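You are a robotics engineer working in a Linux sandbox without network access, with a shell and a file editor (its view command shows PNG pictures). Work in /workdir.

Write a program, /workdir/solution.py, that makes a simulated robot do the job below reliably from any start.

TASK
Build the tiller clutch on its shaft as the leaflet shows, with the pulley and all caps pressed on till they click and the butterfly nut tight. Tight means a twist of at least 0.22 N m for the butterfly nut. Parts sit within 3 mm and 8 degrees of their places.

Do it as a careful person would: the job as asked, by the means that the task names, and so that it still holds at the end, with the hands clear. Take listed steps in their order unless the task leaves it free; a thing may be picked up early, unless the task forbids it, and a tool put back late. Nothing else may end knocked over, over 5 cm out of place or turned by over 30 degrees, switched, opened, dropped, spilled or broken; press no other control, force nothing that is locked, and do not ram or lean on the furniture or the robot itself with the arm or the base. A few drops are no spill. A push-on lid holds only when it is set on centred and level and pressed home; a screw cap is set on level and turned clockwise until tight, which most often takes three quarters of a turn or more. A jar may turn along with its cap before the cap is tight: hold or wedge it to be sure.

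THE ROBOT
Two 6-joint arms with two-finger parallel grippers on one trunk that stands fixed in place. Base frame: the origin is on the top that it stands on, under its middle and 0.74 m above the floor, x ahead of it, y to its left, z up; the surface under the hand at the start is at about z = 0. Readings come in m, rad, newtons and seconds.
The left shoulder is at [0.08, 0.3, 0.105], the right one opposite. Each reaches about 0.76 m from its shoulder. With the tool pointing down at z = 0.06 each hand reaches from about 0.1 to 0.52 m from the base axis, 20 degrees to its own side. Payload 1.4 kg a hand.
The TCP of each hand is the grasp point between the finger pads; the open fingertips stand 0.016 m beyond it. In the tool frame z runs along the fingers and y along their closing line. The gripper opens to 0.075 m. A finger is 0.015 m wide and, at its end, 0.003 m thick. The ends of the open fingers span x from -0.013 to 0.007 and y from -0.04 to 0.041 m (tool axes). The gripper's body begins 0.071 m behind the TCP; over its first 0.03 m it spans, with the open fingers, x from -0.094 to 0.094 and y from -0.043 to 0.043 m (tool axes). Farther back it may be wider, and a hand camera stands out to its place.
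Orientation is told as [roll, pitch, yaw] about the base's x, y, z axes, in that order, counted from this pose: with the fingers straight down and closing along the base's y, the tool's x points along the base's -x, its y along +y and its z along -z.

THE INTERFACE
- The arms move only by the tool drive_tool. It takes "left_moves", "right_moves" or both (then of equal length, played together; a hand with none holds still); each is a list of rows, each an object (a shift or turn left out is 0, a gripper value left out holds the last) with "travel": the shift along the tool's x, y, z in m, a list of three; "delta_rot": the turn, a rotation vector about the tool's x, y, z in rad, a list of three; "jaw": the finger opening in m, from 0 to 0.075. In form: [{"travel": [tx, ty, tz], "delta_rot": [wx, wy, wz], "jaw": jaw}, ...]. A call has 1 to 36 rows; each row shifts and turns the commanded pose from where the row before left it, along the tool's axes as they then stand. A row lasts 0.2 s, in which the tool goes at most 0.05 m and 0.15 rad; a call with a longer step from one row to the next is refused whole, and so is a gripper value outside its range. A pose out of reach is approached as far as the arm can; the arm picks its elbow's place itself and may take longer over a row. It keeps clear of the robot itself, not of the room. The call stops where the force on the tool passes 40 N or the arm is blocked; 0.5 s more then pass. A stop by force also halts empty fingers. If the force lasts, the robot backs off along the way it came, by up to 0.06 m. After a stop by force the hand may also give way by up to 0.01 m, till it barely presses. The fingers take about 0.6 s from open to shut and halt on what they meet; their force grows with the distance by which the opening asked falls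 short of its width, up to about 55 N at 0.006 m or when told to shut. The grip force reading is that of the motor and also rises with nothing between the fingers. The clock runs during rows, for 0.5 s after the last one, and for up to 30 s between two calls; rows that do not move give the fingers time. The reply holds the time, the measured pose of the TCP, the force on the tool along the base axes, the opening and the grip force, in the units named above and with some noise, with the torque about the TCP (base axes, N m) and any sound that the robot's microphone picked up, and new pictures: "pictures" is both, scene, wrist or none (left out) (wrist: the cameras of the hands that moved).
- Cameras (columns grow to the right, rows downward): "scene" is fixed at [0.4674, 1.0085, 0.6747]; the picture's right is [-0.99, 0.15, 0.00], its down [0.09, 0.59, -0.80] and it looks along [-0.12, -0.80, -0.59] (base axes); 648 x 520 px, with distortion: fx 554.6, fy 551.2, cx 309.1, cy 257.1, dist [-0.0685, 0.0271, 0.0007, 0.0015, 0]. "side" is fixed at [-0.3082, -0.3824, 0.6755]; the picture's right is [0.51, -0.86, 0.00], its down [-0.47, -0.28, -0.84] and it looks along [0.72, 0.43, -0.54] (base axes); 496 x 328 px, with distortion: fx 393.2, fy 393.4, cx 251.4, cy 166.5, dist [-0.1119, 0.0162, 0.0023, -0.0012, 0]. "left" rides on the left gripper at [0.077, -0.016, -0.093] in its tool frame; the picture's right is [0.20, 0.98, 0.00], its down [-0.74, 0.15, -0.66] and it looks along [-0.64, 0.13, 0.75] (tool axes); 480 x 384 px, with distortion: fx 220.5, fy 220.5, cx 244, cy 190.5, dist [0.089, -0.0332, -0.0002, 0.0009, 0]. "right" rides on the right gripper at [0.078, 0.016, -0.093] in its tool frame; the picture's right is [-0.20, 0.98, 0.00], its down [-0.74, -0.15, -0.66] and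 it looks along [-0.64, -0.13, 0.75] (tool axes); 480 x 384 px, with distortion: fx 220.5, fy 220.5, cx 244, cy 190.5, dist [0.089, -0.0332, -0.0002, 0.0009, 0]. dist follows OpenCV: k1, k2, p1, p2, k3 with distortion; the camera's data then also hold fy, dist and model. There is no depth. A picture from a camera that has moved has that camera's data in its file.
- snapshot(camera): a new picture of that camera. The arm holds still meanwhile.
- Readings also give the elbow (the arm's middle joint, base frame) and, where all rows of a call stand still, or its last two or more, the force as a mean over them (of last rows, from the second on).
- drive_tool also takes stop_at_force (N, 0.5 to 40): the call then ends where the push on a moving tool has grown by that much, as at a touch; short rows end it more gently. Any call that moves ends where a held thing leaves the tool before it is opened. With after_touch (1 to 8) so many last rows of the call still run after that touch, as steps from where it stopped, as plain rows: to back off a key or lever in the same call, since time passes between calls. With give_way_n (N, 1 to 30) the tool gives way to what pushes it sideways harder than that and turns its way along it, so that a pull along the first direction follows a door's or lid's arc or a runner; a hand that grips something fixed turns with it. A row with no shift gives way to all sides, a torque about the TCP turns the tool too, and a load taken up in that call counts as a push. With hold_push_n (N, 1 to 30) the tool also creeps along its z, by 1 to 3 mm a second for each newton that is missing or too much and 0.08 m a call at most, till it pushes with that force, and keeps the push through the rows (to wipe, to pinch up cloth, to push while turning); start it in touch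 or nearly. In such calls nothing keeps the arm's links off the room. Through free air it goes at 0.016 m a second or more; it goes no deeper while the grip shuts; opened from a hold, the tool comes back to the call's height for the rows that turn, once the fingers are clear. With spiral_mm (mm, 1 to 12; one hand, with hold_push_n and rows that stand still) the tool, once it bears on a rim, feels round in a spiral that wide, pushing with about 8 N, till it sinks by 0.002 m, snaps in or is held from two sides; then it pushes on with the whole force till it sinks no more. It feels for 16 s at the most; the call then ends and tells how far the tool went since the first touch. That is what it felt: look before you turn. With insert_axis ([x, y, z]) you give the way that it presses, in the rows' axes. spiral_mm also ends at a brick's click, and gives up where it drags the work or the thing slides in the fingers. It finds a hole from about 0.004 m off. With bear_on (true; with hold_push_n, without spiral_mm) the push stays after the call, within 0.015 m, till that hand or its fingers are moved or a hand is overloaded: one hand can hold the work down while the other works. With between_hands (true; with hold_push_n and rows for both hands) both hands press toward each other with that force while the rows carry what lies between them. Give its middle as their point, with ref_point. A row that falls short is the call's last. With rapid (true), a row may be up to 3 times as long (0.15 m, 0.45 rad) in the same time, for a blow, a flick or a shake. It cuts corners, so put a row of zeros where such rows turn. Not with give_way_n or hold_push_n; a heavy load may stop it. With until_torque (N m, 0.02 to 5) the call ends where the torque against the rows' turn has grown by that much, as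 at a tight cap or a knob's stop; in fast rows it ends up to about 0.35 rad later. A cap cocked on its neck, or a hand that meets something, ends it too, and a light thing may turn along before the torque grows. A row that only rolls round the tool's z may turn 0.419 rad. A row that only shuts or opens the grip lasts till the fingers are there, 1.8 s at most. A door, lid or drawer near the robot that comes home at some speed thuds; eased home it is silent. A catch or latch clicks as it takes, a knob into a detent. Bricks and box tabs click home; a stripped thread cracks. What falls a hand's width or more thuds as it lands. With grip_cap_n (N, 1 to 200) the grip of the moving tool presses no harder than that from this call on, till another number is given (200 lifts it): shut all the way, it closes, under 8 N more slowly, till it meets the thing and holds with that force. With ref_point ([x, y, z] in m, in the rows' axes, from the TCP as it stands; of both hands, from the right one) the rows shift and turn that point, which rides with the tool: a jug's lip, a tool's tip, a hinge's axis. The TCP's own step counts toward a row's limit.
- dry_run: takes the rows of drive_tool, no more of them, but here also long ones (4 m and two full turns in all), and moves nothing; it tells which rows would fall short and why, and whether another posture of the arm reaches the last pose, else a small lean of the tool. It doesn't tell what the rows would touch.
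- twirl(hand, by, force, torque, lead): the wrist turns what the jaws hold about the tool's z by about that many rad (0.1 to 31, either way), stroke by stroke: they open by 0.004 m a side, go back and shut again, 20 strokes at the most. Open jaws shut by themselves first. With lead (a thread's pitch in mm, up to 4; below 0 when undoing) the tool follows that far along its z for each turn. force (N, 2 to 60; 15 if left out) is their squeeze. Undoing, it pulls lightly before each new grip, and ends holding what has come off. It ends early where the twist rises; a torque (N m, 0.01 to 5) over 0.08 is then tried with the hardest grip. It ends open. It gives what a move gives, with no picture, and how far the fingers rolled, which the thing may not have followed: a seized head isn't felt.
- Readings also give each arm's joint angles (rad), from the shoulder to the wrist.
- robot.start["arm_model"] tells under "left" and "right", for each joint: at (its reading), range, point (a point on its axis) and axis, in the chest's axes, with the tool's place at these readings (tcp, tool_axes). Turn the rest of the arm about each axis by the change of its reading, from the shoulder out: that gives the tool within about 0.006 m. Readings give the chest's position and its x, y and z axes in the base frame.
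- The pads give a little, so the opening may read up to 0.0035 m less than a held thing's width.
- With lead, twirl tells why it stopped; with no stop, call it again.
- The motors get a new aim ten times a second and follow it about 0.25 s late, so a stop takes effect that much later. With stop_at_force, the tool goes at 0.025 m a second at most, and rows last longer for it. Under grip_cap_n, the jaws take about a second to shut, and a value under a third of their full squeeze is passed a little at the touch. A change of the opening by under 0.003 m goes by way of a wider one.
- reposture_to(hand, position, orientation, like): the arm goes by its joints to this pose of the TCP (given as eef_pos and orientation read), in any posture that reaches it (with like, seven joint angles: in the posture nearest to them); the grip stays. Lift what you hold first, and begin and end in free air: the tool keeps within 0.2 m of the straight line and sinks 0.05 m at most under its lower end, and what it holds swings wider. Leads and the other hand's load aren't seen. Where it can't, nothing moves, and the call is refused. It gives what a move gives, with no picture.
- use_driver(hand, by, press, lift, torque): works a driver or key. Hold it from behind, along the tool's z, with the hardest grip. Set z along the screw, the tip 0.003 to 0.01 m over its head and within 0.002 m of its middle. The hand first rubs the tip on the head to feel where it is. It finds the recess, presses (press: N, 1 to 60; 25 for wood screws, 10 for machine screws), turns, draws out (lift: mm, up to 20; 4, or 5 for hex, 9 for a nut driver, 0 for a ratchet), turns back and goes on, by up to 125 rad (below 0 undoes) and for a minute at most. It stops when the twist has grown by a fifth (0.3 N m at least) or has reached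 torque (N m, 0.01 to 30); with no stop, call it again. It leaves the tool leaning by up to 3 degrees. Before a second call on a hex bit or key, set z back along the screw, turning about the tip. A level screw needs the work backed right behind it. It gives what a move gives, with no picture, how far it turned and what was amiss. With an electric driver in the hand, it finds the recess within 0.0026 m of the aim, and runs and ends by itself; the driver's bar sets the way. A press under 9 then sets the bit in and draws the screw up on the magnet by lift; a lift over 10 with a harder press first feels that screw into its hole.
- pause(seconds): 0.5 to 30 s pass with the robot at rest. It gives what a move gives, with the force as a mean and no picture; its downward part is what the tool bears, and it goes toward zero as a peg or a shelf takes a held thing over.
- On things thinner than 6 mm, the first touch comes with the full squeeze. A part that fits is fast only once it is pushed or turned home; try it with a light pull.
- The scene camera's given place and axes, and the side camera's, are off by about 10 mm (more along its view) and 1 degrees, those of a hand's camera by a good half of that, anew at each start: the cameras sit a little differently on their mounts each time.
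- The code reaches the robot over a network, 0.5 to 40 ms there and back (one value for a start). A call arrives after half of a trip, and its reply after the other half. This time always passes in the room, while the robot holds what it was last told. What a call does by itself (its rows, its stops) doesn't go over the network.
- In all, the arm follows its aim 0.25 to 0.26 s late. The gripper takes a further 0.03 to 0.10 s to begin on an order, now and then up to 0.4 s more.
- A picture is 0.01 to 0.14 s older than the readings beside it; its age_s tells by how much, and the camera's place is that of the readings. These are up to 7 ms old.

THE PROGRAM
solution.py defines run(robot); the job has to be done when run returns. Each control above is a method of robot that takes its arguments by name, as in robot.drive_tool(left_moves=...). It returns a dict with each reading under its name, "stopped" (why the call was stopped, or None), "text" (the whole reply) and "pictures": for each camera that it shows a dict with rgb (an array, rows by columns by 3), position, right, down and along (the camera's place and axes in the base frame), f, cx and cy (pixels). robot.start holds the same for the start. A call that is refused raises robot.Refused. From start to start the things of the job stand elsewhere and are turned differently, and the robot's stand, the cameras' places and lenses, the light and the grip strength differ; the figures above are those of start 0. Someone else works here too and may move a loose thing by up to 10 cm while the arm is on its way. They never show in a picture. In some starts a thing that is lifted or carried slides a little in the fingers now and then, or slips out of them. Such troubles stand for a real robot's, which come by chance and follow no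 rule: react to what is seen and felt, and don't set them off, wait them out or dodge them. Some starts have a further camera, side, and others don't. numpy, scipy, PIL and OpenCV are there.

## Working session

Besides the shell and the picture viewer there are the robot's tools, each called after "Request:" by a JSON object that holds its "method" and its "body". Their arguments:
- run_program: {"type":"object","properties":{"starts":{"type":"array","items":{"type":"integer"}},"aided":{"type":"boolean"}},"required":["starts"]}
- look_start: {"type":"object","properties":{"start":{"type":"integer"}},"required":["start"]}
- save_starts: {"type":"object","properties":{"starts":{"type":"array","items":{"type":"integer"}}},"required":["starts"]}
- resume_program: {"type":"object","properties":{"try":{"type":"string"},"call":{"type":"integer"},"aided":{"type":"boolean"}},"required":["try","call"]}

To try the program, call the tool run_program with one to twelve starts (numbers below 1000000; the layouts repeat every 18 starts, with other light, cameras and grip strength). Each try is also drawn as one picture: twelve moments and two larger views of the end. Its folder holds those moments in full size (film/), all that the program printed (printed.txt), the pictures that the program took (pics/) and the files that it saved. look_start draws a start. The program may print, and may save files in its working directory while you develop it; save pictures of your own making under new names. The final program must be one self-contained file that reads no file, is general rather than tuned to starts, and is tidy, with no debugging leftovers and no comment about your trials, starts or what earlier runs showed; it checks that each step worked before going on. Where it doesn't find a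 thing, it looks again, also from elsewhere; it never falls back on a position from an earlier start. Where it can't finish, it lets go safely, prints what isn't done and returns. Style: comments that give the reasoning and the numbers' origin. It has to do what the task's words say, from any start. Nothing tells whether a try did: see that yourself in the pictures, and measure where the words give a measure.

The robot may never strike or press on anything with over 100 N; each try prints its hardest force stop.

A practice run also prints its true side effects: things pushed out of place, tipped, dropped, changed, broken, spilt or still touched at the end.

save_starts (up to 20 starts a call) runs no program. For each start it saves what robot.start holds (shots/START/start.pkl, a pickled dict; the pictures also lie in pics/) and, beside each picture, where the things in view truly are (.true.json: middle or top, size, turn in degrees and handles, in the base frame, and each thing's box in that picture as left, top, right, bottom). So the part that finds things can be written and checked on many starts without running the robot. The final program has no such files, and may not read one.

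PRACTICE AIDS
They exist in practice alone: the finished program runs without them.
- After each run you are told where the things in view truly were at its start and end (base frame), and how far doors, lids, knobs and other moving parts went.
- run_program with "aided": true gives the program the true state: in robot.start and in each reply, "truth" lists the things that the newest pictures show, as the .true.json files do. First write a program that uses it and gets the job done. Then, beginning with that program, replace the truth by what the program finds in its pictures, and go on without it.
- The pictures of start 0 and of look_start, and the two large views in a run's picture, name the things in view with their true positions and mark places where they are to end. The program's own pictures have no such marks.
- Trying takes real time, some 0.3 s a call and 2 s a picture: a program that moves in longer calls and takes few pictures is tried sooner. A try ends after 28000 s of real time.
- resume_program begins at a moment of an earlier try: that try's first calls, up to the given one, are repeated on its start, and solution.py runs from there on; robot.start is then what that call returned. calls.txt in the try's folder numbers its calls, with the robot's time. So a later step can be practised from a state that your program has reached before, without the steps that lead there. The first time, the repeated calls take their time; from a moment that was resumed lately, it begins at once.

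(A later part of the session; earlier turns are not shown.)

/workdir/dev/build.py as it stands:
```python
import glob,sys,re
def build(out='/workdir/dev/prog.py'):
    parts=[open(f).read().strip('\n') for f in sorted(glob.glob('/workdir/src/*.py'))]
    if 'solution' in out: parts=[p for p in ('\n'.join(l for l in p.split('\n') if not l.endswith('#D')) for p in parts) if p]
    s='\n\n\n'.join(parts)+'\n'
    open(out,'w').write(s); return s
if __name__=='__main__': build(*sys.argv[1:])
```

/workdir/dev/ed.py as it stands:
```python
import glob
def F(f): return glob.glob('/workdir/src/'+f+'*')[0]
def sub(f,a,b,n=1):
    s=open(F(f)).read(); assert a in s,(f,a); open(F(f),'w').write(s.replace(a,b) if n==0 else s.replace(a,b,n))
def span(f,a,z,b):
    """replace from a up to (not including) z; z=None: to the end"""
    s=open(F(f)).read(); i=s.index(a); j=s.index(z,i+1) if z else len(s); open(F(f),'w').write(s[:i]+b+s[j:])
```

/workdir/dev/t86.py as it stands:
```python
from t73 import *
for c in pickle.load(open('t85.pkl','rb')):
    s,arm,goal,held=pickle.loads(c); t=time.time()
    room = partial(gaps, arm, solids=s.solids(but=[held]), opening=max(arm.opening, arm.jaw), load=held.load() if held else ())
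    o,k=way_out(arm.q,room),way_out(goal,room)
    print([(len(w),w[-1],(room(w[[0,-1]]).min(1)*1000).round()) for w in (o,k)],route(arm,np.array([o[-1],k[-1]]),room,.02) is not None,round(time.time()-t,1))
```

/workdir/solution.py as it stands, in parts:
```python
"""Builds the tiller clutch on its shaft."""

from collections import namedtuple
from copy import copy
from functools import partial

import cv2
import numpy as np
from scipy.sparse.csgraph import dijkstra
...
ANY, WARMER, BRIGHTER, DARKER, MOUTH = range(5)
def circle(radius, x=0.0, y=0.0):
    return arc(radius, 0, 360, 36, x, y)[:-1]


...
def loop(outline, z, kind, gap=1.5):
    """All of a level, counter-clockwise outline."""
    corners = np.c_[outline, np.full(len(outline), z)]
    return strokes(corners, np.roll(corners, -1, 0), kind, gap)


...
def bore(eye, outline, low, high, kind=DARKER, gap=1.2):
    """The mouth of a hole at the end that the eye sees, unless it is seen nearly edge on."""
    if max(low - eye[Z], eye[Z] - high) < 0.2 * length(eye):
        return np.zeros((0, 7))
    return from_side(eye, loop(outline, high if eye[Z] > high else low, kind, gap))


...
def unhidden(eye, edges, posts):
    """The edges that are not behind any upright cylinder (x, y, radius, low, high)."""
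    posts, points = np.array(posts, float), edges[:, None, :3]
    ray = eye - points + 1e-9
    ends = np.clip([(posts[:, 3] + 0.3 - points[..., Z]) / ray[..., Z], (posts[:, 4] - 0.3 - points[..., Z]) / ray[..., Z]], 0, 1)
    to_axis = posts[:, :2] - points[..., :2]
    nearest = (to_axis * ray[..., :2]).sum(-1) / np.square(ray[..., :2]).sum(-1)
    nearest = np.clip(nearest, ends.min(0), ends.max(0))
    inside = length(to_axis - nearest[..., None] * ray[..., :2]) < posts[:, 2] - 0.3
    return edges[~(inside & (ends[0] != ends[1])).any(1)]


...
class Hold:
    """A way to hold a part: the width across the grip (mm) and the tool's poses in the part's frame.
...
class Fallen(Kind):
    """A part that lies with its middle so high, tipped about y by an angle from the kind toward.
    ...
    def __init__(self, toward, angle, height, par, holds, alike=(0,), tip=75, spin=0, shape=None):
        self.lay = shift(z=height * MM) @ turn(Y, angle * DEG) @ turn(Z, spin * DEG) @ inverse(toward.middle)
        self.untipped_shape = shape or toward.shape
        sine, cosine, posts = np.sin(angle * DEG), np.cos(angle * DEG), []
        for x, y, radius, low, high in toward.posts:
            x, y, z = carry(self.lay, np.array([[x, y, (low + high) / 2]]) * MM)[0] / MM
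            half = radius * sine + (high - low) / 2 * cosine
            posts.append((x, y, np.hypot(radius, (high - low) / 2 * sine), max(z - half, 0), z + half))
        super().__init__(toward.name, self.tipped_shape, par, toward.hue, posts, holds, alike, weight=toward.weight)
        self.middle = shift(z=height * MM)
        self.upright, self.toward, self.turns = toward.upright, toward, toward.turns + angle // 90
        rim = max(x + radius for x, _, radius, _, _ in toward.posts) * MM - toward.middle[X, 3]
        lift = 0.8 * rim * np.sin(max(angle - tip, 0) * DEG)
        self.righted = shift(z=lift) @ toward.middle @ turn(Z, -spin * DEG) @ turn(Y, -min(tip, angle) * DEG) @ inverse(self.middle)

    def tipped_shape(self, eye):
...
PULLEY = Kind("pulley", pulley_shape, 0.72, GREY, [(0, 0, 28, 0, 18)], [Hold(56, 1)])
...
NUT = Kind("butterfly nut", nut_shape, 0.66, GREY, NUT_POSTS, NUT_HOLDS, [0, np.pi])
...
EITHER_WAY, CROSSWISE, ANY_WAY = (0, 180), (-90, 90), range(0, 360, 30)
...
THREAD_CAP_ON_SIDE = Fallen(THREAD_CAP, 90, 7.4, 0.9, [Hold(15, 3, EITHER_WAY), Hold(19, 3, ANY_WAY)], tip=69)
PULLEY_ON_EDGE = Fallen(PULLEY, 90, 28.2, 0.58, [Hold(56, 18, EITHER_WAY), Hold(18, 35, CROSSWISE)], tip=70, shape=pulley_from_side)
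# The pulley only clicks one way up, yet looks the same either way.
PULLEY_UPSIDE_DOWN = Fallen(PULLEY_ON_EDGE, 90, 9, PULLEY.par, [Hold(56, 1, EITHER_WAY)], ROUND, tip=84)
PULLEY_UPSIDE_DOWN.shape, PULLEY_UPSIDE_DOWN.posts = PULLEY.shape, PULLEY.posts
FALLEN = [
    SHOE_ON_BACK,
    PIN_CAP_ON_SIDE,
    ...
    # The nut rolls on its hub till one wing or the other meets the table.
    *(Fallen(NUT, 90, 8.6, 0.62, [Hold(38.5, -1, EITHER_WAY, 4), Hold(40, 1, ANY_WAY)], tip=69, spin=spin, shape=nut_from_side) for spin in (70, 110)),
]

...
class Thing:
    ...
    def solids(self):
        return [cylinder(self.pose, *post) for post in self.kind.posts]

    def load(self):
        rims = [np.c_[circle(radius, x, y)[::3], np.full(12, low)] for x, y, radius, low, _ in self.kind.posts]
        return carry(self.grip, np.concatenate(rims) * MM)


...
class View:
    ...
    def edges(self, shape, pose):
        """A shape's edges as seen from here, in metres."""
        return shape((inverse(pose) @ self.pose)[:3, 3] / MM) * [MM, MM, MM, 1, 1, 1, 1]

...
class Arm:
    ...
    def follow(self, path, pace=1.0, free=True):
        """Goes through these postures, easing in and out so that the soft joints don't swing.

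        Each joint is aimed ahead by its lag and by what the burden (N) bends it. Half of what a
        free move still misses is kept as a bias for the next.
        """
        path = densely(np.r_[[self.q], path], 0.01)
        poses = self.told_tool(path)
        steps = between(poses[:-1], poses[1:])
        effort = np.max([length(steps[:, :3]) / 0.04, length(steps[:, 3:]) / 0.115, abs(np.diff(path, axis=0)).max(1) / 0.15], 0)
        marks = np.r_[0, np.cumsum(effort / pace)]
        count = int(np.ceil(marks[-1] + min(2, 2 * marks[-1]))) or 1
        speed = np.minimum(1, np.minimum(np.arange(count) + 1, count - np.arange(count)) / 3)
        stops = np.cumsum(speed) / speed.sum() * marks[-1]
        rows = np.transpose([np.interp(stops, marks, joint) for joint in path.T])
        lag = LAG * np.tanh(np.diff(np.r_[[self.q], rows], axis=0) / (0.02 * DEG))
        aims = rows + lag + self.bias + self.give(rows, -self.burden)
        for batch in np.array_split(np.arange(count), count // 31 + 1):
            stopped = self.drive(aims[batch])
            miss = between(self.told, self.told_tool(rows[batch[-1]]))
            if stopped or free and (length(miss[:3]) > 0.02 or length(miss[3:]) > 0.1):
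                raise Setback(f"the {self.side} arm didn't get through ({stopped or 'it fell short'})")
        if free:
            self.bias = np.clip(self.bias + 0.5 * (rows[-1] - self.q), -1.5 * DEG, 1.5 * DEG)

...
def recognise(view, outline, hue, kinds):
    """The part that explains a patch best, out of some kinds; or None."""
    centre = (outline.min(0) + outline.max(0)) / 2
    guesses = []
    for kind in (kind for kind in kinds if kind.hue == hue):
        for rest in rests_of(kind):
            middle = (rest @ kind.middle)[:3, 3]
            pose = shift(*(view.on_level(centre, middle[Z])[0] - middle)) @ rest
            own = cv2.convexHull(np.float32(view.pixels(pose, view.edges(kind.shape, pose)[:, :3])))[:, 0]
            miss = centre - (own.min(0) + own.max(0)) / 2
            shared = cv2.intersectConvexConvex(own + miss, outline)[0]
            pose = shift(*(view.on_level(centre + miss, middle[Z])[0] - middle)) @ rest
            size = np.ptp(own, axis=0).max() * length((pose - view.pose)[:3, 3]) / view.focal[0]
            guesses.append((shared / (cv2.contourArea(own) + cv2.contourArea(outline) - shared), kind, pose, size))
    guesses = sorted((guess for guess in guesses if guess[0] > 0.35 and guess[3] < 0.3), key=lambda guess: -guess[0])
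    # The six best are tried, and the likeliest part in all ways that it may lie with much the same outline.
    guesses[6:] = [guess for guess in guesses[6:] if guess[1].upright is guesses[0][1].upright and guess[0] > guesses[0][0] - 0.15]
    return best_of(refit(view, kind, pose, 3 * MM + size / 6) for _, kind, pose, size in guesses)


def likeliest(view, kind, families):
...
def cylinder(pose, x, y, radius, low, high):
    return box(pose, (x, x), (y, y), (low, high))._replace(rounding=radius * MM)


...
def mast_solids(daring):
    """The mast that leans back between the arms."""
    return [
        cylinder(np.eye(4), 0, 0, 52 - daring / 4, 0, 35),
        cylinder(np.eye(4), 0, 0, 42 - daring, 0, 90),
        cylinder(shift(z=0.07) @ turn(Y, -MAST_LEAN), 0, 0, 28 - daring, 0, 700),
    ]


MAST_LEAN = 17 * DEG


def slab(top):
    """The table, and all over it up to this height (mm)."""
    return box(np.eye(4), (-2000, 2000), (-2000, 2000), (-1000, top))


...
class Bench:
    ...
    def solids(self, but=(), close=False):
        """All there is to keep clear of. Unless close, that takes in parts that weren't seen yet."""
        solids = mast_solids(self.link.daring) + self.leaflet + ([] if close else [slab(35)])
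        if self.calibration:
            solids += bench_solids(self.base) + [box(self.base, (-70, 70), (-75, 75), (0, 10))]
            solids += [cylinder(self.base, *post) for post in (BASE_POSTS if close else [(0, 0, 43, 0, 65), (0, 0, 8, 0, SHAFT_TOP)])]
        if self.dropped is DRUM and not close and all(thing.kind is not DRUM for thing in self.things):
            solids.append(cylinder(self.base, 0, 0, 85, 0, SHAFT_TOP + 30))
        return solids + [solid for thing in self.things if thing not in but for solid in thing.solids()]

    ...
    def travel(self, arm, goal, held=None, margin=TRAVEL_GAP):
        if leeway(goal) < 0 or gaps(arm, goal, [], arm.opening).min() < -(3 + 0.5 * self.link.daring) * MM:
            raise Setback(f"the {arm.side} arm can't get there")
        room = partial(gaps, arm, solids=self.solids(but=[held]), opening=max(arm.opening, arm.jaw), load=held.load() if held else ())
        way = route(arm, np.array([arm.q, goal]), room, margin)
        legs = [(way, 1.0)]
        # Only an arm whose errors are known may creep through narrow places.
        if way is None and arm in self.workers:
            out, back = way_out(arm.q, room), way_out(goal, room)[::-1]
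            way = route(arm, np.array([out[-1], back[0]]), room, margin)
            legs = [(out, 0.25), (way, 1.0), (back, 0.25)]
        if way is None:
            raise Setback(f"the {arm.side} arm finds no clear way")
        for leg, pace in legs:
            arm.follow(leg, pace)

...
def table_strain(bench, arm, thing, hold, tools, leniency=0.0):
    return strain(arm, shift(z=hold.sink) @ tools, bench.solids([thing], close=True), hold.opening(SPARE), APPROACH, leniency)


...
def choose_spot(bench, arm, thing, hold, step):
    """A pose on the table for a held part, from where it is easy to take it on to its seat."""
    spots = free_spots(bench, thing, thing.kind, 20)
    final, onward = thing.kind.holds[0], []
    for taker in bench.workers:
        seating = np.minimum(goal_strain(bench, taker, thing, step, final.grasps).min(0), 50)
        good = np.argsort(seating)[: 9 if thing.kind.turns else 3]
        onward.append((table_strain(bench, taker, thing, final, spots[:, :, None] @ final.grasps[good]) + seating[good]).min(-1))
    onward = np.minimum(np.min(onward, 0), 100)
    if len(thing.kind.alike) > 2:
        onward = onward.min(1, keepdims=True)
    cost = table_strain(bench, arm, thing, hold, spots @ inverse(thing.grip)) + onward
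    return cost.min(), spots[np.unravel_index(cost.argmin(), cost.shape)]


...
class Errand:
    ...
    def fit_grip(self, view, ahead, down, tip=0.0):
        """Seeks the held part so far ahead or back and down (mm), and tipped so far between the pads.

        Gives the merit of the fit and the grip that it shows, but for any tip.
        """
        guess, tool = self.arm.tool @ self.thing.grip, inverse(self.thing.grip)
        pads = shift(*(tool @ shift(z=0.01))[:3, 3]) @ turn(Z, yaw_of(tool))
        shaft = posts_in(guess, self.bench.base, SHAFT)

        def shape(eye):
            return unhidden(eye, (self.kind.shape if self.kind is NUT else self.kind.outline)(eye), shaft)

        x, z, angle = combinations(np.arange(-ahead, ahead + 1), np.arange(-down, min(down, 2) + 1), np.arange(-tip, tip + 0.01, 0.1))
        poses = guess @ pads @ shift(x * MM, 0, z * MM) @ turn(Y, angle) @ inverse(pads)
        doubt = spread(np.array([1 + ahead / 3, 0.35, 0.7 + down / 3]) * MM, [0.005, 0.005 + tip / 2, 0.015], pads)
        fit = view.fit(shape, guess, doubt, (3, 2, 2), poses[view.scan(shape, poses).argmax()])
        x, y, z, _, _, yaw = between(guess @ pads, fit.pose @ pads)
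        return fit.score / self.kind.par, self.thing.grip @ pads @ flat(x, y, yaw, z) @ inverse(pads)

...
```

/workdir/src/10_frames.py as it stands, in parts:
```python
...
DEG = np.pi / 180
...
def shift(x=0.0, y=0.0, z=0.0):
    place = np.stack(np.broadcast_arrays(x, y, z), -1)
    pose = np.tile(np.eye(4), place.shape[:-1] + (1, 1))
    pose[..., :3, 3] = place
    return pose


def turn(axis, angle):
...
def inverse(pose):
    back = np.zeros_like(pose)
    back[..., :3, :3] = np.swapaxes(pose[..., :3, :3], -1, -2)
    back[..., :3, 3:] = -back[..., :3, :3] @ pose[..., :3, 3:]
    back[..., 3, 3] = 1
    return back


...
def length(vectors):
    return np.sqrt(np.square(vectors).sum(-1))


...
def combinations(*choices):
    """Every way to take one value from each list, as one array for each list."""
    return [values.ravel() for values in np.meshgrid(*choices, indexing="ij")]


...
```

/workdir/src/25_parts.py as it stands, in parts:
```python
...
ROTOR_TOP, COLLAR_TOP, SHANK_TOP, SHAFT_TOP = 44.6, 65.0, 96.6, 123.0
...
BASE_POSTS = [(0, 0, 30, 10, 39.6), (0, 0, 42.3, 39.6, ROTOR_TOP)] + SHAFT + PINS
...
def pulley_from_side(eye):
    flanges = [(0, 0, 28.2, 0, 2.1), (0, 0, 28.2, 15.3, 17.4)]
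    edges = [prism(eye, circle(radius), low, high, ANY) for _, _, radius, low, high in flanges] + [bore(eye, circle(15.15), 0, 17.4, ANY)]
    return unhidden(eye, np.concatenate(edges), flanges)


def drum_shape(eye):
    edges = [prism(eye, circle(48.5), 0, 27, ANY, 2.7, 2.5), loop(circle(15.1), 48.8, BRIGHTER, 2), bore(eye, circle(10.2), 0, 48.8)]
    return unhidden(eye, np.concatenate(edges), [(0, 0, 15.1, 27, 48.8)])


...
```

```bash
cd /workdir/dev; cat > /tmp/e8.py <<'EOF'
from ed import *
sub('00','''"""Builds the tiller clutch on its shaft."""''','''"""Builds the tiller clutch on its shaft.

The arms' readings are some millimetres and degrees off, so each hand first looks at the clutch's
base from several sides, which gives a model of its errors. The parts are found by fitting their
shapes to the hands' pictures, and go on in the leaflet's order. Each is looked at before it is
taken and again in the fingers, and counts as on only when it has sunk to its seat and, where it
should, clicked. A part that was moved or has fallen is sought anew, and righted if need be.
"""''')
sub('20','''    ends = np.clip([(posts[:, 3] + 0.3 - points[..., Z]) / ray[..., Z], (posts[:, 4] - 0.3 - points[..., Z]) / ray[..., Z]], 0, 1)
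''','''    ends = np.clip([(z - points[..., Z]) / ray[..., Z] for z in (posts[:, 3] + 0.3, posts[:, 4] - 0.3)], 0, 1)
''')
sub('25','''for _, _, radius, low, high in flanges] + [bore(eye, circle(15.15), 0, 17.4, ANY)]
''','''for _, _, radius, low, high in flanges]
    edges.append(bore(eye, circle(15.15), 0, 17.4, ANY))
''')
sub('25',''', loop(circle(15.1), 48.8, BRIGHTER, 2), bore(eye, circle(10.2), 0, 48.8)]
''',''', loop(circle(15.1), 48.8, BRIGHTER, 2)]
    edges.append(bore(eye, circle(10.2), 0, 48.8))
''')
sub('27','''        self.righted = shift(z=lift) @ toward.middle @ turn(Z, -spin * DEG) @ turn(Y, -min(tip, angle) * DEG) @ inverse(self.middle)
''','''        back = turn(Z, -spin * DEG) @ turn(Y, -min(tip, angle) * DEG)
        self.righted = shift(z=lift) @ toward.middle @ back @ inverse(self.middle)
''')
sub('27','''PULLEY_ON_EDGE = Fallen(PULLEY, 90, 28.2, 0.58, [Hold(56, 18, EITHER_WAY), Hold(18, 35, CROSSWISE)], tip=70, shape=pulley_from_side)
''','''PULLEY_ON_EDGE = Fallen(
    PULLEY, 90, 28.2, 0.58, [Hold(56, 18, EITHER_WAY), Hold(18, 35, CROSSWISE)], tip=70, shape=pulley_from_side
)
''')
sub('27','''    *(Fallen(NUT, 90, 8.6, 0.62, [Hold(38.5, -1, EITHER_WAY, 4), Hold(40, 1, ANY_WAY)], tip=69, spin=spin, shape=nut_from_side) for spin in (70, 110)),
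''','''    *(Fallen(NUT, 90, 8.6, 0.62, FALLEN_NUT_HOLDS, tip=69, spin=spin, shape=nut_from_side) for spin in (70, 110)),
''')
sub('27','''FALLEN = [
''','''FALLEN_NUT_HOLDS = [Hold(38.5, -1, EITHER_WAY, 4), Hold(40, 1, ANY_WAY)]
FALLEN = [
''')
sub('40','''        effort = np.max([length(steps[:, :3]) / 0.04, length(steps[:, 3:]) / 0.115, abs(np.diff(path, axis=0)).max(1) / 0.15], 0)
''','''        swings = abs(np.diff(path, axis=0)).max(1)
        effort = np.max([length(steps[:, :3]) / 0.04, length(steps[:, 3:]) / 0.115, swings / 0.15], 0)
''')
sub('55','''    guesses[6:] = [guess for guess in guesses[6:] if guess[1].upright is guesses[0][1].upright and guess[0] > guesses[0][0] - 0.15]
''','''    guesses[6:] = [
        guess for guess in guesses[6:] if guess[1].upright is guesses[0][1].upright and guess[0] > guesses[0][0] - 0.15
    ]
''')
sub('70','''            solids += [cylinder(self.base, *post) for post in (BASE_POSTS if close else [(0, 0, 43, 0, 65), (0, 0, 8, 0, SHAFT_TOP)])]
''','''            posts = BASE_POSTS if close else [(0, 0, 43, 0, 65), (0, 0, 8, 0, SHAFT_TOP)]
            solids += [cylinder(self.base, *post) for post in posts]
''')
sub('70','''        room = partial(gaps, arm, solids=self.solids(but=[held]), opening=max(arm.opening, arm.jaw), load=held.load() if held else ())
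''','''        load = held.load() if held else ()
        room = partial(gaps, arm, solids=self.solids(but=[held]), opening=max(arm.opening, arm.jaw), load=load)
''')
sub('80','''        onward.append((table_strain(bench, taker, thing, final, spots[:, :, None] @ final.grasps[good]) + seating[good]).min(-1))
''','''        taking = table_strain(bench, taker, thing, final, spots[:, :, None] @ final.grasps[good])
        onward.append((taking + seating[good]).min(-1))
''')
sub('85','''        x, z, angle = combinations(np.arange(-ahead, ahead + 1), np.arange(-down, min(down, 2) + 1), np.arange(-tip, tip + 0.01, 0.1))
''','''        x, z, angle = combinations(range(-ahead, ahead + 1), range(-down, min(down, 2) + 1), np.arange(-tip, tip + 0.01, 0.1))
''')
sub('60','''MAST_LEAN = 17 * DEG


def slab''','''def slab''')
sub('60','turn(Y, -MAST_LEAN)','turn(Y, -17 * DEG)')
EOF
grep -n MAST_LEAN ../src/*.py; sed -n '/^def combinations/,/^$/p' ../src/10_frames.py; sed -n 71,84p ../src/25_parts.py; PYTHONPATH=. python3 /tmp/e8.py; python3 build.py; python3 build.py /workdir/solution.py; python3 t86.py | head -2; cd ..; python3 -c "
import solution as s, numpy as np
for k in s.STANDING+s.FALLEN: assert len(k.shape(np.array([100.,20,150])))>10
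print(s.combinations(range(-1,2),range(0,1),np.arange(0,.01,.1)))"
```

```text
../src/60_room.py:33:        cylinder(shift(z=0.07) @ turn(Y, -MAST_LEAN), 0, 0, 28 - daring, 0, 700),
../src/60_room.py:37:MAST_LEAN = 17 * DEG
def combinations(*choices):
    """Every way to take one value from each list, as one array for each list."""
    return [values.ravel() for values in np.meshgrid(*choices, indexing="ij")]

def pulley_from_side(eye):
    flanges = [(0, 0, 28.2, 0, 2.1), (0, 0, 28.2, 15.3, 17.4)]
    edges = [prism(eye, circle(radius), low, high, ANY) for _, _, radius, low, high in flanges] + [bore(eye, circle(15.15), 0, 17.4, ANY)]
    return unhidden(eye, np.concatenate(edges), flanges)


def drum_shape(eye):
    edges = [prism(eye, circle(48.5), 0, 27, ANY, 2.7, 2.5), loop(circle(15.1), 48.8, BRIGHTER, 2), bore(eye, circle(10.2), 0, 48.8)]
    return unhidden(eye, np.concatenate(edges), [(0, 0, 15.1, 27, 48.8)])


def nut_shape(eye):
    """The nut's sides mirror the table, so only its top ring and the ridges of its wings count."""
    ridge = np.array([[7.4, -2, 12.7], [10.3, -2, 20.9], [16.9, -2, 21.8], [16.9, 2, 21.8], [10.3, 2, 20.9], [7.4, 2, 12.7]])
[(11, array([-0.74, -0.41,  2.23,  1.26, -0.2 ,  0.63]), array([ 7., 38.])), (50, array([ 1.02, -0.66,  1.68,  1.38, -0.07, -0.63]), array([ 1., 20.]))] True 1.5
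[(11, array([-0.74, -0.41,  2.23,  1.26, -0.2 ,  0.63]), array([ 7., 38.])), (50, array([ 1.02, -0.66,  1.68,  1.38, -0.07, -0.63]), array([ 1., 20.]))] True 1.4
[array([-1,  0,  1]), array([0, 0, 0]), array([0., 0., 0.])]
```

Request:
{"method": "run_program", "body": {"starts": [148,149,150,151,152,153,154,155,156,157,158,159]}}

```text
start 148: the program ran to its end; ended at 858 s after 446 calls; force stops 0; side effects: none; picture: runs/058_start148/film.png
truly, at the start (base frame, m): clutch shoe middle [0.284, 0.216, 0.007], turned 61.0 degrees; clutch shoe middle [0.144, 0.291, 0.007], turned 177.0 degrees; clutch shoe middle [0.341, 0.36, 0.007], turned 178.0 degrees; thrust washer middle [0.399, 0.248, 0.023], turned -94.0 degrees; bearing sleeve middle [0.223, 0.157, 0.014], turned -23.0 degrees; clutch drum middle [0.327, -0.175, 0.025], turned -142.0 degrees; top washer middle [0.395, 0.193, 0.023], turned -94.0 degrees; pin cap middle [0.385, 0.353, 0.005], turned 172.0 degrees; pin cap middle [0.468, 0.221, 0.005], turned -34.0 degrees; pin cap middle [0.381, -0.058, 0.005], turned -39.0 degrees; belt pulley middle [0.389, -0.35, 0.009], turned -102.0 degrees; butterfly nut middle [0.188, -0.102, 0.011], turned -80.0 degrees; thread cap middle [0.216, -0.324, 0.007], turned -164.0 degrees; washer peg board middle [0.397, 0.22, 0.014], turned -94.0 degrees; clutch leaflet middle [0.609, 0.08, 0.133], turned -92.0 degrees
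truly, at the end (base frame, m): clutch shoe middle [0.332, 0.038, 0.052], turned -25.0 degrees; clutch shoe middle [0.302, 0.08, 0.052], turned 95.0 degrees; clutch shoe middle [0.281, 0.033, 0.052], turned -145.0 degrees; thrust washer middle [0.305, 0.05, 0.067], turned -79.0 degrees; bearing sleeve middle [0.305, 0.05, 0.083], turned -25.0 degrees; clutch drum middle [0.305, 0.05, 0.071], turned -123.0 degrees; top washer middle [0.305, 0.051, 0.098], turned -55.0 degrees; belt pulley middle [0.305, 0.05, 0.081], turned -34.0 degrees; butterfly nut middle [0.305, 0.05, 0.11], turned -155.0 degrees; thread cap middle [0.305, 0.05, 0.122], turned -64.0 degrees; washer peg board middle [0.397, 0.22, 0.014], turned -94.0 degrees
The clutch is built.

start 149: the program ran to its end; ended at 834 s after 459 calls; force stops 0; side effects: none; picture: runs/058_start149/film.png
truly, at the start (base frame, m): clutch shoe middle [0.217, -0.166, 0.007], turned 25.0 degrees; clutch shoe middle [0.334, 0.085, 0.007], turned 13.0 degrees; clutch shoe middle [0.311, -0.067, 0.007], turned -156.0 degrees; thrust washer middle [0.46, -0.072, 0.023], turned -78.0 degrees; bearing sleeve middle [0.39, -0.36, 0.014], turned 20.0 degrees; clutch drum middle [0.222, -0.355, 0.025], turned 92.0 degrees; top washer middle [0.472, -0.127, 0.023], turned -78.0 degrees; pin cap middle [0.402, -0.067, 0.005], turned -4.0 degrees; pin cap middle [0.148, -0.016, 0.005], turned -89.0 degrees; belt pulley middle [0.477, -0.26, 0.009], turned 85.0 degrees; butterfly nut middle [0.538, -0.422, 0.011], turned 8.0 degrees; thread cap middle [0.191, -0.486, 0.007], turned -91.0 degrees; washer peg board middle [0.466, -0.1, 0.014], turned -78.0 degrees; clutch leaflet middle [0.631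, -0.106, 0.133], turned -88.0 degrees
truly, at the end (base frame, m): clutch shoe middle [0.382, -0.212, 0.052], turned -23.0 degrees; clutch shoe middle [0.352, -0.171, 0.052], turned 95.0 degrees; clutch shoe middle [0.331, -0.217, 0.052], turned -144.0 degrees; thrust washer middle [0.355, -0.2, 0.067], turned -52.0 degrees; bearing sleeve middle [0.355, -0.2, 0.083], turned 36.0 degrees; clutch drum middle [0.356, -0.2, 0.071], turned 160.0 degrees; top washer middle [0.356, -0.2, 0.098], turned -50.0 degrees; pin cap middle [0.371, -0.229, 0.063], turned -45.0 degrees; pin cap middle [0.322, -0.2, 0.063], turned -26.0 degrees; pin cap middle [0.371, -0.171, 0.063], turned -142.0 degrees; belt pulley middle [0.356, -0.2, 0.081], turned 82.0 degrees; butterfly nut middle [0.355, -0.2, 0.11], turned -84.0 degrees; thread cap middle [0.355, -0.2, 0.122], turned 36.0 degrees
Trying again, as the butterfly nut is no longer there.
The clutch is built.

start 150: the program ran to its end; ended at 818 s after 421 calls; force stops 0; side effects: none; picture: runs/058_start150/film.png
truly, at the start (base frame, m): clutch shoe middle [0.4, -0.097, 0.007], turned 90.0 degrees; clutch shoe middle [0.436, 0.342, 0.007], turned 26.0 degrees; clutch shoe middle [0.225, 0.24, 0.007], turned -42.0 degrees; thrust washer middle [0.442, 0.255, 0.023], turned -93.0 degrees; bearing sleeve middle [0.085, -0.096, 0.014], turned 52.0 degrees; clutch drum middle [0.14, 0.098, 0.025], turned 76.0 degrees; top washer middle [0.439, 0.199, 0.023], turned -93.0 degrees; pin cap middle [0.374, 0.132, 0.005], turned -10.0 degrees; pin cap middle [0.335, 0.172, 0.005], turned 174.0 degrees; pin cap middle [0.195, 0.393, 0.005], turned 120.0 degrees; belt pulley middle [0.242,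 -0.101, 0.009], turned 86.0 degrees; butterfly nut middle [0.325, -0.152, 0.011], turned -45.0 degrees; thread cap middle [0.347, -0.303, 0.007], turned -48.0 degrees; washer peg board middle [0.44, 0.227, 0.014], turned -93.0 degrees; clutch leaflet middle [0.596, 0.104, 0.133], turned -88.0 degrees
truly, at the end (base frame, m): clutch shoe middle [0.302, 0.079, 0.052], turned 95.0 degrees; clutch shoe middle [0.332, 0.038, 0.052], turned -25.0 degrees; clutch shoe middle [0.282, 0.033, 0.052], turned -145.0 degrees; thrust washer middle [0.305, 0.05, 0.067], turned -93.0 degrees; bearing sleeve middle [0.305, 0.05, 0.083], turned 84.0 degrees; clutch drum middle [0.305, 0.051, 0.071], turned 79.0 degrees; top washer middle [0.305, 0.049, 0.098], turned -105.0 degrees; belt pulley middle [0.305, 0.051, 0.081], turned 112.0 degrees; butterfly nut middle [0.305, 0.05, 0.11], turned -137.0 degrees; thread cap middle [0.305, 0.05, 0.122], turned 2.0 degrees; washer peg board middle [0.44, 0.227, 0.014], turned -93.0 degrees
The clutch is built.

start 151: the program ran to its end; ended at 840 s after 453 calls; force stops 0; side effects: none; picture: runs/058_start151/film.png
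truly, at the start (base frame, m): clutch shoe middle [0.185, 0.115, 0.007], turned -62.0 degrees; clutch shoe middle [0.458, -0.057, 0.007], turned -168.0 degrees; clutch shoe middle [0.219, -0.187, 0.007], turned 150.0 degrees; thrust washer middle [0.256, 0.064, 0.023], turned -32.0 degrees; bearing sleeve middle [0.597, -0.162, 0.014], turned -72.0 degrees; clutch drum middle [0.533, -0.254, 0.025], turned -44.0 degrees; top washer middle [0.303, 0.034, 0.023], turned -32.0 degrees; pin cap middle [0.26, -0.225, 0.005], turned -99.0 degrees; pin cap middle [0.175, -0.147, 0.005], turned -164.0 degrees; pin cap middle [0.413, 0.029, 0.005], turned -105.0 degrees; belt pulley middle [0.696, -0.284, 0.009], turned 58.0 degrees; butterfly nut middle [0.32, -0.329, 0.011], turned 63.0 degrees; thread cap middle [0.535, -0.394, 0.007], turned 176.0 degrees; washer peg board middle [0.279, 0.049, 0.014], turned -32.0 degrees; clutch leaflet middle [0.62, 0.026, 0.133], turned -47.0 degrees
truly, at the end (base frame, m): clutch shoe middle [0.388, -0.202, 0.052], turned -100.0 degrees; clutch shoe middle [0.369, -0.154, 0.052], turned 140.0 degrees; clutch shoe middle [0.42, -0.163, 0.052], turned 21.0 degrees; thrust washer middle [0.392, -0.173, 0.067], turned -103.0 degrees; bearing sleeve middle [0.392, -0.173, 0.083], turned -76.0 degrees; clutch drum middle [0.392, -0.173, 0.071], turned -34.0 degrees; top washer middle [0.392, -0.173, 0.098], turned -56.0 degrees; pin cap middle [0.424, -0.182, 0.063], turned -101.0 degrees; pin cap middle [0.369, -0.197, 0.063], turned 82.0 degrees; pin cap middle [0.384, -0.141, 0.063], turned -28.0 degrees; belt pulley middle [0.392, -0.173, 0.081], turned 79.0 degrees; butterfly nut middle [0.392, -0.173, 0.11], turned -37.0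 degrees; thread cap middle [0.392, -0.173, 0.122], turned 163.0 degrees
Trying again, as the drum doesn't show where it was.
The clutch is built.

start 152: the program ran to its end; ended at 1233 s after 646 calls; force stops 0; side effects: none; picture: runs/058_start152/film.png
truly, at the start (base frame, m): clutch shoe middle [0.14, 0.036, 0.007], turned -129.0 degrees; clutch shoe middle [0.33, -0.022, 0.007], turned 41.0 degrees; clutch shoe middle [0.194, -0.179, 0.007], turned -154.0 degrees; thrust washer middle [0.261, 0.138, 0.023], turned -19.0 degrees; bearing sleeve middle [0.413, 0.199, 0.014], turned -31.0 degrees; clutch drum middle [0.664, 0.156, 0.025], turned 144.0 degrees; top washer middle [0.314, 0.12, 0.023], turned -19.0 degrees; pin cap middle [0.5, -0.124, 0.005], turned 72.0 degrees; pin cap middle [0.394, -0.007, 0.005], turned -170.0 degrees; pin cap middle [0.394, 0.116, 0.005], turned -34.0 degrees; belt pulley middle [0.695, 0.03, 0.009], turned -119.0 degrees; butterfly nut middle [0.538, 0.174, 0.011], turned 93.0 degrees; thread cap middle [0.465, -0.097, 0.007], turned -79.0 degrees; clutch leaflet middle [0.473, 0.358, 0.133], turned -2.0 degrees; washer peg board middle [0.288, 0.129, 0.014], turned -19.0 degrees
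truly, at the end (base frame, m): clutch shoe middle [0.517, 0.031, 0.052], turned -54.0 degrees; clutch shoe middle [0.471, 0.052, 0.052], turned -174.0 degrees; clutch shoe middle [0.512, 0.082, 0.052], turned 65.0 degrees; thrust washer middle [0.5, 0.055, 0.067], turned -3.0 degrees; bearing sleeve middle [0.5, 0.055, 0.083], turned -37.0 degrees; clutch drum middle [0.5, 0.056, 0.071], turned 116.0 degrees; top washer middle [0.499, 0.055, 0.098], turned -39.0 degrees; belt pulley middle [0.5, 0.056, 0.081], turned -58.0 degrees; butterfly nut middle [0.5, 0.055, 0.11], turned 39.0 degrees; thread cap middle [0.5, 0.055, 0.122], turned -28.0 degrees; clutch leaflet middle [0.473, 0.358, 0.133], turned -2.0 degrees; washer peg board middle [0.287, 0.129, 0.014], turned -19.0 degrees
Trying again, as the right arm didn't get through (stopped in row 20 (right hand): the held thing left the tool; the commanded pose is now the measured one).
Trying again, as the left arm didn't get through (stopped in row 7 (left hand): the held thing left the tool; the commanded pose is now the measured one).
Trying again, as the left arm didn't get through (it fell short).
Trying again, as the right arm can't get there.
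The clutch is built.

start 153: the program ran to its end; ended at 873 s after 458 calls; force stops 0; side effects: none; picture: runs/058_start153/film.png
truly, at the start (base frame, m): clutch shoe middle [0.445, 0.168, 0.007], turned 20.0 degrees; clutch shoe middle [0.125, -0.173, 0.007], turned -156.0 degrees; clutch shoe middle [0.189, 0.11, 0.007], turned -78.0 degrees; thrust washer middle [0.251, 0.033, 0.023], turned -43.0 degrees; bearing sleeve middle [0.266, -0.14, 0.014], turned -63.0 degrees; clutch drum middle [0.571, -0.268, 0.025], turned 173.0 degrees; top washer middle [0.292, -0.006, 0.023], turned -43.0 degrees; pin cap middle [0.497, -0.111, 0.005], turned 105.0 degrees; pin cap middle [0.4, -0.036, 0.005], turned 112.0 degrees; pin cap middle [0.227, -0.243, 0.005], turned 80.0 degrees; belt pulley middle [0.433, -0.406, 0.009], turned 80.0 degrees; butterfly nut middle [0.361, -0.07, 0.011], turned 57.0 degrees; thread cap middle [0.545, -0.112, 0.007], turned -48.0 degrees; washer peg board middle [0.271, 0.014, 0.014], turned -43.0 degrees; clutch leaflet middle [0.667, -0.03, 0.133], turned -46.0 degrees
truly, at the end (base frame, m): clutch shoe middle [0.42, -0.162, 0.052], turned 20.0 degrees; clutch shoe middle [0.37, -0.154, 0.052], turned 140.0 degrees; clutch shoe middle [0.388, -0.202, 0.052], turned -98.0 degrees; thrust washer middle [0.393, -0.173, 0.067], turned -159.0 degrees; bearing sleeve middle [0.392, -0.173, 0.083], turned -84.0 degrees; clutch drum middle [0.392, -0.173, 0.071], turned -176.0 degrees; top washer middle [0.392, -0.173, 0.098], turned -60.0 degrees; pin cap middle [0.369, -0.197, 0.063], turned 147.0 degrees; pin cap middle [0.384, -0.141, 0.063], turned 161.0 degrees; pin cap middle [0.424,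 -0.182, 0.063], turned 103.0 degrees; belt pulley middle [0.392, -0.173, 0.081], turned 111.0 degrees; butterfly nut middle [0.392, -0.173, 0.11], turned -88.0 degrees; thread cap middle [0.392, -0.173, 0.122], turned 22.0 degrees
The clutch is built.

start 154: the program ran to its end; ended at 816 s after 437 calls; force stops 0; side effects: none; picture: runs/058_start154/film.png
truly, at the start (base frame, m): clutch shoe middle [0.225, 0.02, 0.007], turned -59.0 degrees; clutch shoe middle [0.545, 0.079, 0.007], turned 150.0 degrees; clutch shoe middle [0.475, -0.134, 0.007], turned 13.0 degrees; thrust washer middle [0.448, 0.007, 0.023], turned -93.0 degrees; bearing sleeve middle [0.164, -0.256, 0.014], turned 19.0 degrees; clutch drum middle [0.338, -0.374, 0.025], turned 65.0 degrees; top washer middle [0.445, -0.049, 0.023], turned -93.0 degrees; pin cap middle [0.353, -0.089, 0.005], turned -59.0 degrees; pin cap middle [0.535, -0.155, 0.005], turned 80.0 degrees; pin cap middle [0.502, -0.042, 0.005], turned -17.0 degrees; belt pulley middle [0.19, -0.414, 0.009], turned 74.0 degrees; butterfly nut middle [0.492, -0.307, 0.011], turned 156.0 degrees; thread cap middle [0.289, -0.599, 0.007], turned -83.0 degrees; clutch leaflet middle [0.668, -0.197, 0.133], turned -92.0 degrees; washer peg board middle [0.446, -0.021, 0.014], turned -93.0 degrees
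truly, at the end (base frame, m): clutch shoe middle [0.331, -0.217, 0.052], turned -145.0 degrees; clutch shoe middle [0.352, -0.171, 0.052], turned 96.0 degrees; clutch shoe middle [0.382, -0.212, 0.052], turned -23.0 degrees; thrust washer middle [0.355, -0.2, 0.067], turned -74.0 degrees; bearing sleeve middle [0.355, -0.2, 0.083], turned -56.0 degrees; clutch drum middle [0.355, -0.199, 0.071], turned 94.0 degrees; top washer middle [0.356, -0.2, 0.098], turned -103.0 degrees; belt pulley middle [0.355, -0.199, 0.081], turned 173.0 degrees; butterfly nut middle [0.355, -0.2, 0.11], turned 152.0 degrees; thread cap middle [0.355, -0.2, 0.122], turned -41.0 degrees
The clutch is built.

start 155: the program ran to its end; ended at 843 s after 449 calls; force stops 0; side effects: none; picture: runs/058_start155/film.png
truly, at the start (base frame, m): clutch shoe middle [0.196, 0.214, 0.007], turned -21.0 degrees; clutch shoe middle [0.432, 0.045, 0.007], turned 177.0 degrees; clutch shoe middle [0.232, 0.436, 0.007], turned -96.0 degrees; thrust washer middle [0.398, 0.227, 0.023], turned -104.0 degrees; bearing sleeve middle [0.422, -0.181, 0.014], turned 136.0 degrees; clutch drum middle [0.309, -0.168, 0.025], turned -88.0 degrees; top washer middle [0.385, 0.173, 0.023], turned -104.0 degrees; pin cap middle [0.251, 0.325, 0.005], turned 177.0 degrees; pin cap middle [0.332, 0.314, 0.005], turned 143.0 degrees; pin cap middle [0.181, 0.136, 0.005], turned 150.0 degrees; belt pulley middle [0.424, -0.274, 0.009], turned -19.0 degrees; butterfly nut middle [0.211, -0.202, 0.011], turned 60.0 degrees; thread cap middle [0.219, -0.065, 0.007], turned 87.0 degrees; washer peg board middle [0.391, 0.2, 0.014], turned -104.0 degrees; clutch leaflet middle [0.594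, 0.173, 0.133], turned -94.0 degrees
truly, at the end (base frame, m): clutch shoe middle [0.281, 0.033, 0.052], turned -145.0 degrees; clutch shoe middle [0.332, 0.038, 0.052], turned -25.0 degrees; clutch shoe middle [0.302, 0.08, 0.052], turned 95.0 degrees; thrust washer middle [0.305, 0.05, 0.067], turned -90.0 degrees; bearing sleeve middle [0.305, 0.05, 0.083], turned 168.0 degrees; clutch drum middle [0.305, 0.05, 0.071], turned -56.0 degrees; top washer middle [0.304, 0.05, 0.098], turned 143.0 degrees; belt pulley middle [0.305, 0.05, 0.081], turned 40.0 degrees; butterfly nut middle [0.305, 0.05, 0.11], turned 19.0 degrees; thread cap middle [0.305, 0.05, 0.122], turned 65.0 degrees; washer peg board middle [0.391, 0.2, 0.014], turned -104.0 degrees
Trying again, as the shoe has slid in the fingers.
The clutch is built.

start 156: the program ran to its end; ended at 933 s after 493 calls; force stops 0; side effects: none; picture: runs/058_start156/film.png
truly, at the start (base frame, m): clutch shoe middle [0.428, -0.103, 0.007], turned 24.0 degrees; clutch shoe middle [0.274, -0.03, 0.007], turned -119.0 degrees; clutch shoe middle [0.078, 0.09, 0.007], turned 76.0 degrees; thrust washer middle [0.234, 0.184, 0.023], turned 12.0 degrees; bearing sleeve middle [0.475, 0.139, 0.014], turned -176.0 degrees; clutch drum middle [0.567, 0.158, 0.025], turned 107.0 degrees; top washer middle [0.289, 0.196, 0.023], turned 12.0 degrees; pin cap middle [0.462, 0.198, 0.005], turned -16.0 degrees; pin cap middle [0.341, -0.057, 0.005], turned 52.0 degrees; pin cap middle [0.016, -0.078, 0.005], turned -130.0 degrees; belt pulley middle [0.683, 0.231, 0.009], turned -111.0 degrees; butterfly nut middle [0.497, -0.067, 0.011], turned 121.0 degrees; thread cap middle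 [0.741, 0.003, 0.007], turned -30.0 degrees; clutch leaflet middle [0.378, 0.375, 0.133], turned -2.0 degrees; washer peg board middle [0.262, 0.19, 0.014], turned 12.0 degrees
truly, at the end (base frame, m): clutch shoe middle [0.412, 0.082, 0.052], turned 64.0 degrees; clutch shoe middle [0.417, 0.031, 0.052], turned -55.0 degrees; clutch shoe middle [0.37, 0.052, 0.052], turned -175.0 degrees; thrust washer middle [0.4, 0.055, 0.067], turned -75.0 degrees; bearing sleeve middle [0.4, 0.055, 0.083], turned 77.0 degrees; clutch drum middle [0.4, 0.055, 0.071], turned 94.0 degrees; top washer middle [0.401, 0.055, 0.098], turned 3.0 degrees; belt pulley middle [0.4, 0.055, 0.081], turned -133.0 degrees; butterfly nut middle [0.4, 0.055, 0.11], turned -35.0 degrees; thread cap middle [0.4, 0.055, 0.122], turned 12.0 degrees; clutch leaflet middle [0.378, 0.375, 0.133], turned -2.0 degrees; washer peg board middle [0.261, 0.19, 0.014], turned 12.0 degrees
The clutch is built.

start 157: the program ran to its end; ended at 919 s after 489 calls; force stops 0; side effects: none; picture: runs/058_start157/film.png
truly, at the start (base frame, m): clutch shoe middle [0.21, 0.163, 0.007], turned 176.0 degrees; clutch shoe middle [0.26, 0.31, 0.007], turned -154.0 degrees; clutch shoe middle [0.255, 0.509, 0.007], turned -75.0 degrees; thrust washer middle [0.466, 0.291, 0.023], turned -64.0 degrees; bearing sleeve middle [0.552, -0.075, 0.014], turned 18.0 degrees; clutch drum middle [0.148, 0.047, 0.025], turned 122.0 degrees; top washer middle [0.49, 0.241, 0.023], turned -64.0 degrees; pin cap middle [0.549, 0.461, 0.005], turned 150.0 degrees; pin cap middle [0.439, 0.044, 0.005], turned 47.0 degrees; pin cap middle [0.372, 0.552, 0.005], turned 108.0 degrees;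 belt pulley middle [0.293, -0.013, 0.009], turned 66.0 degrees; butterfly nut middle [0.478, 0.094, 0.011], turned 99.0 degrees; thread cap middle [0.294, -0.151, 0.007], turned -9.0 degrees
truly, at the end (base frame, m): clutch shoe middle [0.352, 0.23, 0.052], turned 95.0 degrees; clutch shoe middle [0.381, 0.188, 0.052], turned -25.0 degrees; clutch shoe middle [0.331, 0.182, 0.052], turned -145.0 degrees; thrust washer middle [0.355, 0.2, 0.067], turned -64.0 degrees; bearing sleeve middle [0.355, 0.2, 0.083], turned 165.0 degrees; clutch drum middle [0.355, 0.2, 0.071], turned -178.0 degrees; top washer middle [0.355, 0.199, 0.098], turned -81.0 degrees; pin cap middle [0.322, 0.2, 0.063], turned 135.0 degrees; pin cap middle [0.371, 0.171, 0.063], turned 39.0 degrees; belt pulley middle [0.355, 0.2, 0.081], turned 106.0 degrees; butterfly nut middle [0.355, 0.2, 0.11], turned 140.0 degrees; thread cap middle [0.355, 0.2, 0.122], turned 30.0 degrees; washer peg board middle [0.478, 0.266, 0.014], turned -64.0 degrees
Trying again, as the shoe is no longer there.
Trying again, as the drum has slid in the fingers.
The clutch is built.

start 158: the program ran to its end; ended at 891 s after 486 calls; force stops 0; side effects: none; picture: runs/058_start158/film.png
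truly, at the start (base frame, m): clutch shoe middle [0.144, -0.162, 0.007], turned -103.0 degrees; clutch shoe middle [0.26, -0.089, 0.007], turned 140.0 degrees; clutch shoe middle [0.092, -0.058, 0.007], turned -59.0 degrees; thrust washer middle [0.327, 0.008, 0.023], turned -58.0 degrees; bearing sleeve middle [0.443, -0.512, 0.014], turned 131.0 degrees; clutch drum middle [0.508, -0.187, 0.025], turned -32.0 degrees; top washer middle [0.356, -0.04, 0.023], turned -58.0 degrees; pin cap middle [0.033, 0.06, 0.005], turned 126.0 degrees; pin cap middle [0.449, -0.034, 0.005], turned -132.0 degrees; pin cap middle [0.427, -0.059, 0.005], turned -50.0 degrees; belt pulley middle [0.241, -0.312, 0.009], turned -104.0 degrees; butterfly nut middle [0.539, -0.377, 0.011], turned -129.0 degrees; thread cap middle [0.599, -0.391, 0.007], turned 48.0 degrees; washer peg board middle [0.342, -0.016, 0.014], turned -58.0 degrees; clutch leaflet middle [0.646, -0.047, 0.133], turned -44.0 degrees
truly, at the end (base frame, m): clutch shoe middle [0.335, -0.19, 0.052], turned 140.0 degrees; clutch shoe middle [0.384, -0.198, 0.052], turned 20.0 degrees; clutch shoe middle [0.352, -0.238, 0.052], turned -100.0 degrees; thrust washer middle [0.357, -0.208, 0.067], turned -76.0 degrees; bearing sleeve middle [0.357, -0.209, 0.083], turned 177.0 degrees; clutch drum middle [0.356, -0.209, 0.071], turned -22.0 degrees; top washer middle [0.357, -0.208, 0.098], turned -59.0 degrees; pin cap middle [0.349, -0.177, 0.063], turned 151.0 degrees; belt pulley middle [0.356, -0.209, 0.081], turned -62.0 degrees; butterfly nut middle [0.357, -0.209, 0.11], turned 121.0 degrees; thread cap middle [0.357, -0.209, 0.122], turned 21.0 degrees
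Trying again, as the pin cap needs another grip than it seemed.
Trying again, as the pin cap has slid in the fingers.
The clutch is built.

start 159: the program ran to its end; ended at 1163 s after 615 calls; force stops 0; side effects: none; picture: runs/058_start159/film.png
truly, at the start (base frame, m): clutch shoe middle [0.377, -0.121, 0.007], turned 27.0 degrees; clutch shoe middle [0.217, -0.094, 0.007], turned -74.0 degrees; clutch shoe middle [0.221, 0.025, 0.007], turned -114.0 degrees; thrust washer middle [0.292, 0.144, 0.023], turned 4.0 degrees; bearing sleeve middle [0.291, 0.05, 0.014], turned -96.0 degrees; clutch drum middle [0.613, 0.109, 0.025], turned -36.0 degrees; top washer middle [0.348, 0.148, 0.023], turned 4.0 degrees; pin cap middle [0.442, 0.122, 0.005], turned -109.0 degrees; pin cap middle [0.133, -0.027, 0.005], turned 155.0 degrees; pin cap middle [0.512, 0.162, 0.005], turned -69.0 degrees; belt pulley middle [0.697, -0.191, 0.009], turned 75.0 degrees; butterfly nut middle [0.451, -0.16, 0.011], turned 4.0 degrees; thread cap middle [0.78, -0.044, 0.007], turned -103.0 degrees; washer peg board middle [0.32, 0.146, 0.014], turned 4.0 degrees; clutch leaflet middle [0.544, 0.318, 0.133], turned 1.0 degrees
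truly, at the end (base frame, m): clutch shoe middle [0.462, 0.032, 0.052], turned 65.0 degrees; clutch shoe middle [0.467, -0.019, 0.052], turned -55.0 degrees; clutch shoe middle [0.421, 0.002, 0.052], turned -175.0 degrees; thrust washer middle [0.45, 0.005, 0.067], turned -23.0 degrees; bearing sleeve middle [0.45, 0.005, 0.083], turned -99.0 degrees; clutch drum middle [0.45, 0.004, 0.071], turned -37.0 degrees; top washer middle [0.45, 0.004, 0.098], turned -49.0 degrees; pin cap middle [0.421, 0.022, 0.063], turned -158.0 degrees; belt pulley middle [0.45, 0.004, 0.081], turned 131.0 degrees; butterfly nut middle [0.45, 0.005, 0.11], turned -72.0 degrees; thread cap middle [0.45, 0.005, 0.122], turned -120.0 degrees; washer peg board middle [0.32, 0.145, 0.014], turned 3.0 degrees; clutch leaflet middle [0.544, 0.318, 0.133], turned 1.0 degrees
Trying again, as the shoe doesn't go on.
Recovering by other means, as the right arm can't reach there.
Trying again, as the shoe is no longer there.
Trying again, as the right arm didn't get through (it fell short).
The clutch is built.
```

```bash
cd /workdir; cp solution.py keep/solution_058.py; rm -rf keep/src_058; cp -r src keep/src_058; ls runs/058_start159; ls runs/058_start159/film | head -20; sed -n '1,4p' runs/058_start159/calls.txt | cut -c1-300; for s in $(seq 148 159); do echo -n "$s: "; grep -c "until_torque" runs/058_start$s/calls.txt; done; grep "until_torque" runs/058_start159/calls.txt | tail -3 | cut -c1-400; cat dev/lf.py
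```

```text
calls.txt
film
film.png
pics
printed.txt
solution.py
00_0s.png
01_44s.png
02_105s.png
03_156s.png
04_217s.png
05_301s.png
06_374s.png
07_514s.png
08_709s.png
09_879s.png
10_1032s.png
11_1163s.png
1 7.3 s drive_tool
2 10.1 s drive_tool
3 12.9 s drive_tool
4 12.9 s snapshot
148: 0
149: 0
150: 0
151: 0
152: 0
153: 0
154: 0
155: 0
156: 0
157: 0
158: 0
159: 0
import pickle,sys,numpy as np
run,lo,hi,name=sys.argv[1],int(sys.argv[2]),int(sys.argv[3]),sys.argv[4]
L=pickle.load(open(f'/workdir/runs/{run}/log.pkl','rb'))
for r in L:
    if not lo<=r.get('n',0)<=hi: continue
    s=[k[:-6] for k in r['args'] if k.endswith('_moves')]
    if s and 'clock' in r:
        s=s[0]; t=sorted([t for t in r.get('truth',[]) if name in t['name']],key=lambda t:np.linalg.norm(np.subtract(t['centre'],r[s+'_eef_pos'])))
        print(r['n'],s[0],len(r['args'][s+'_moves']),(np.array(r[s+'_eef_pos'])*1000).round(1),r[s+'_opening'],r.get(s+'_mean force',r[s+'_contact_force']),r[s+'_wrist_torque'],r.get('heard') or '',t and (t[0]['centre'],t[0].get('tilt')))
```

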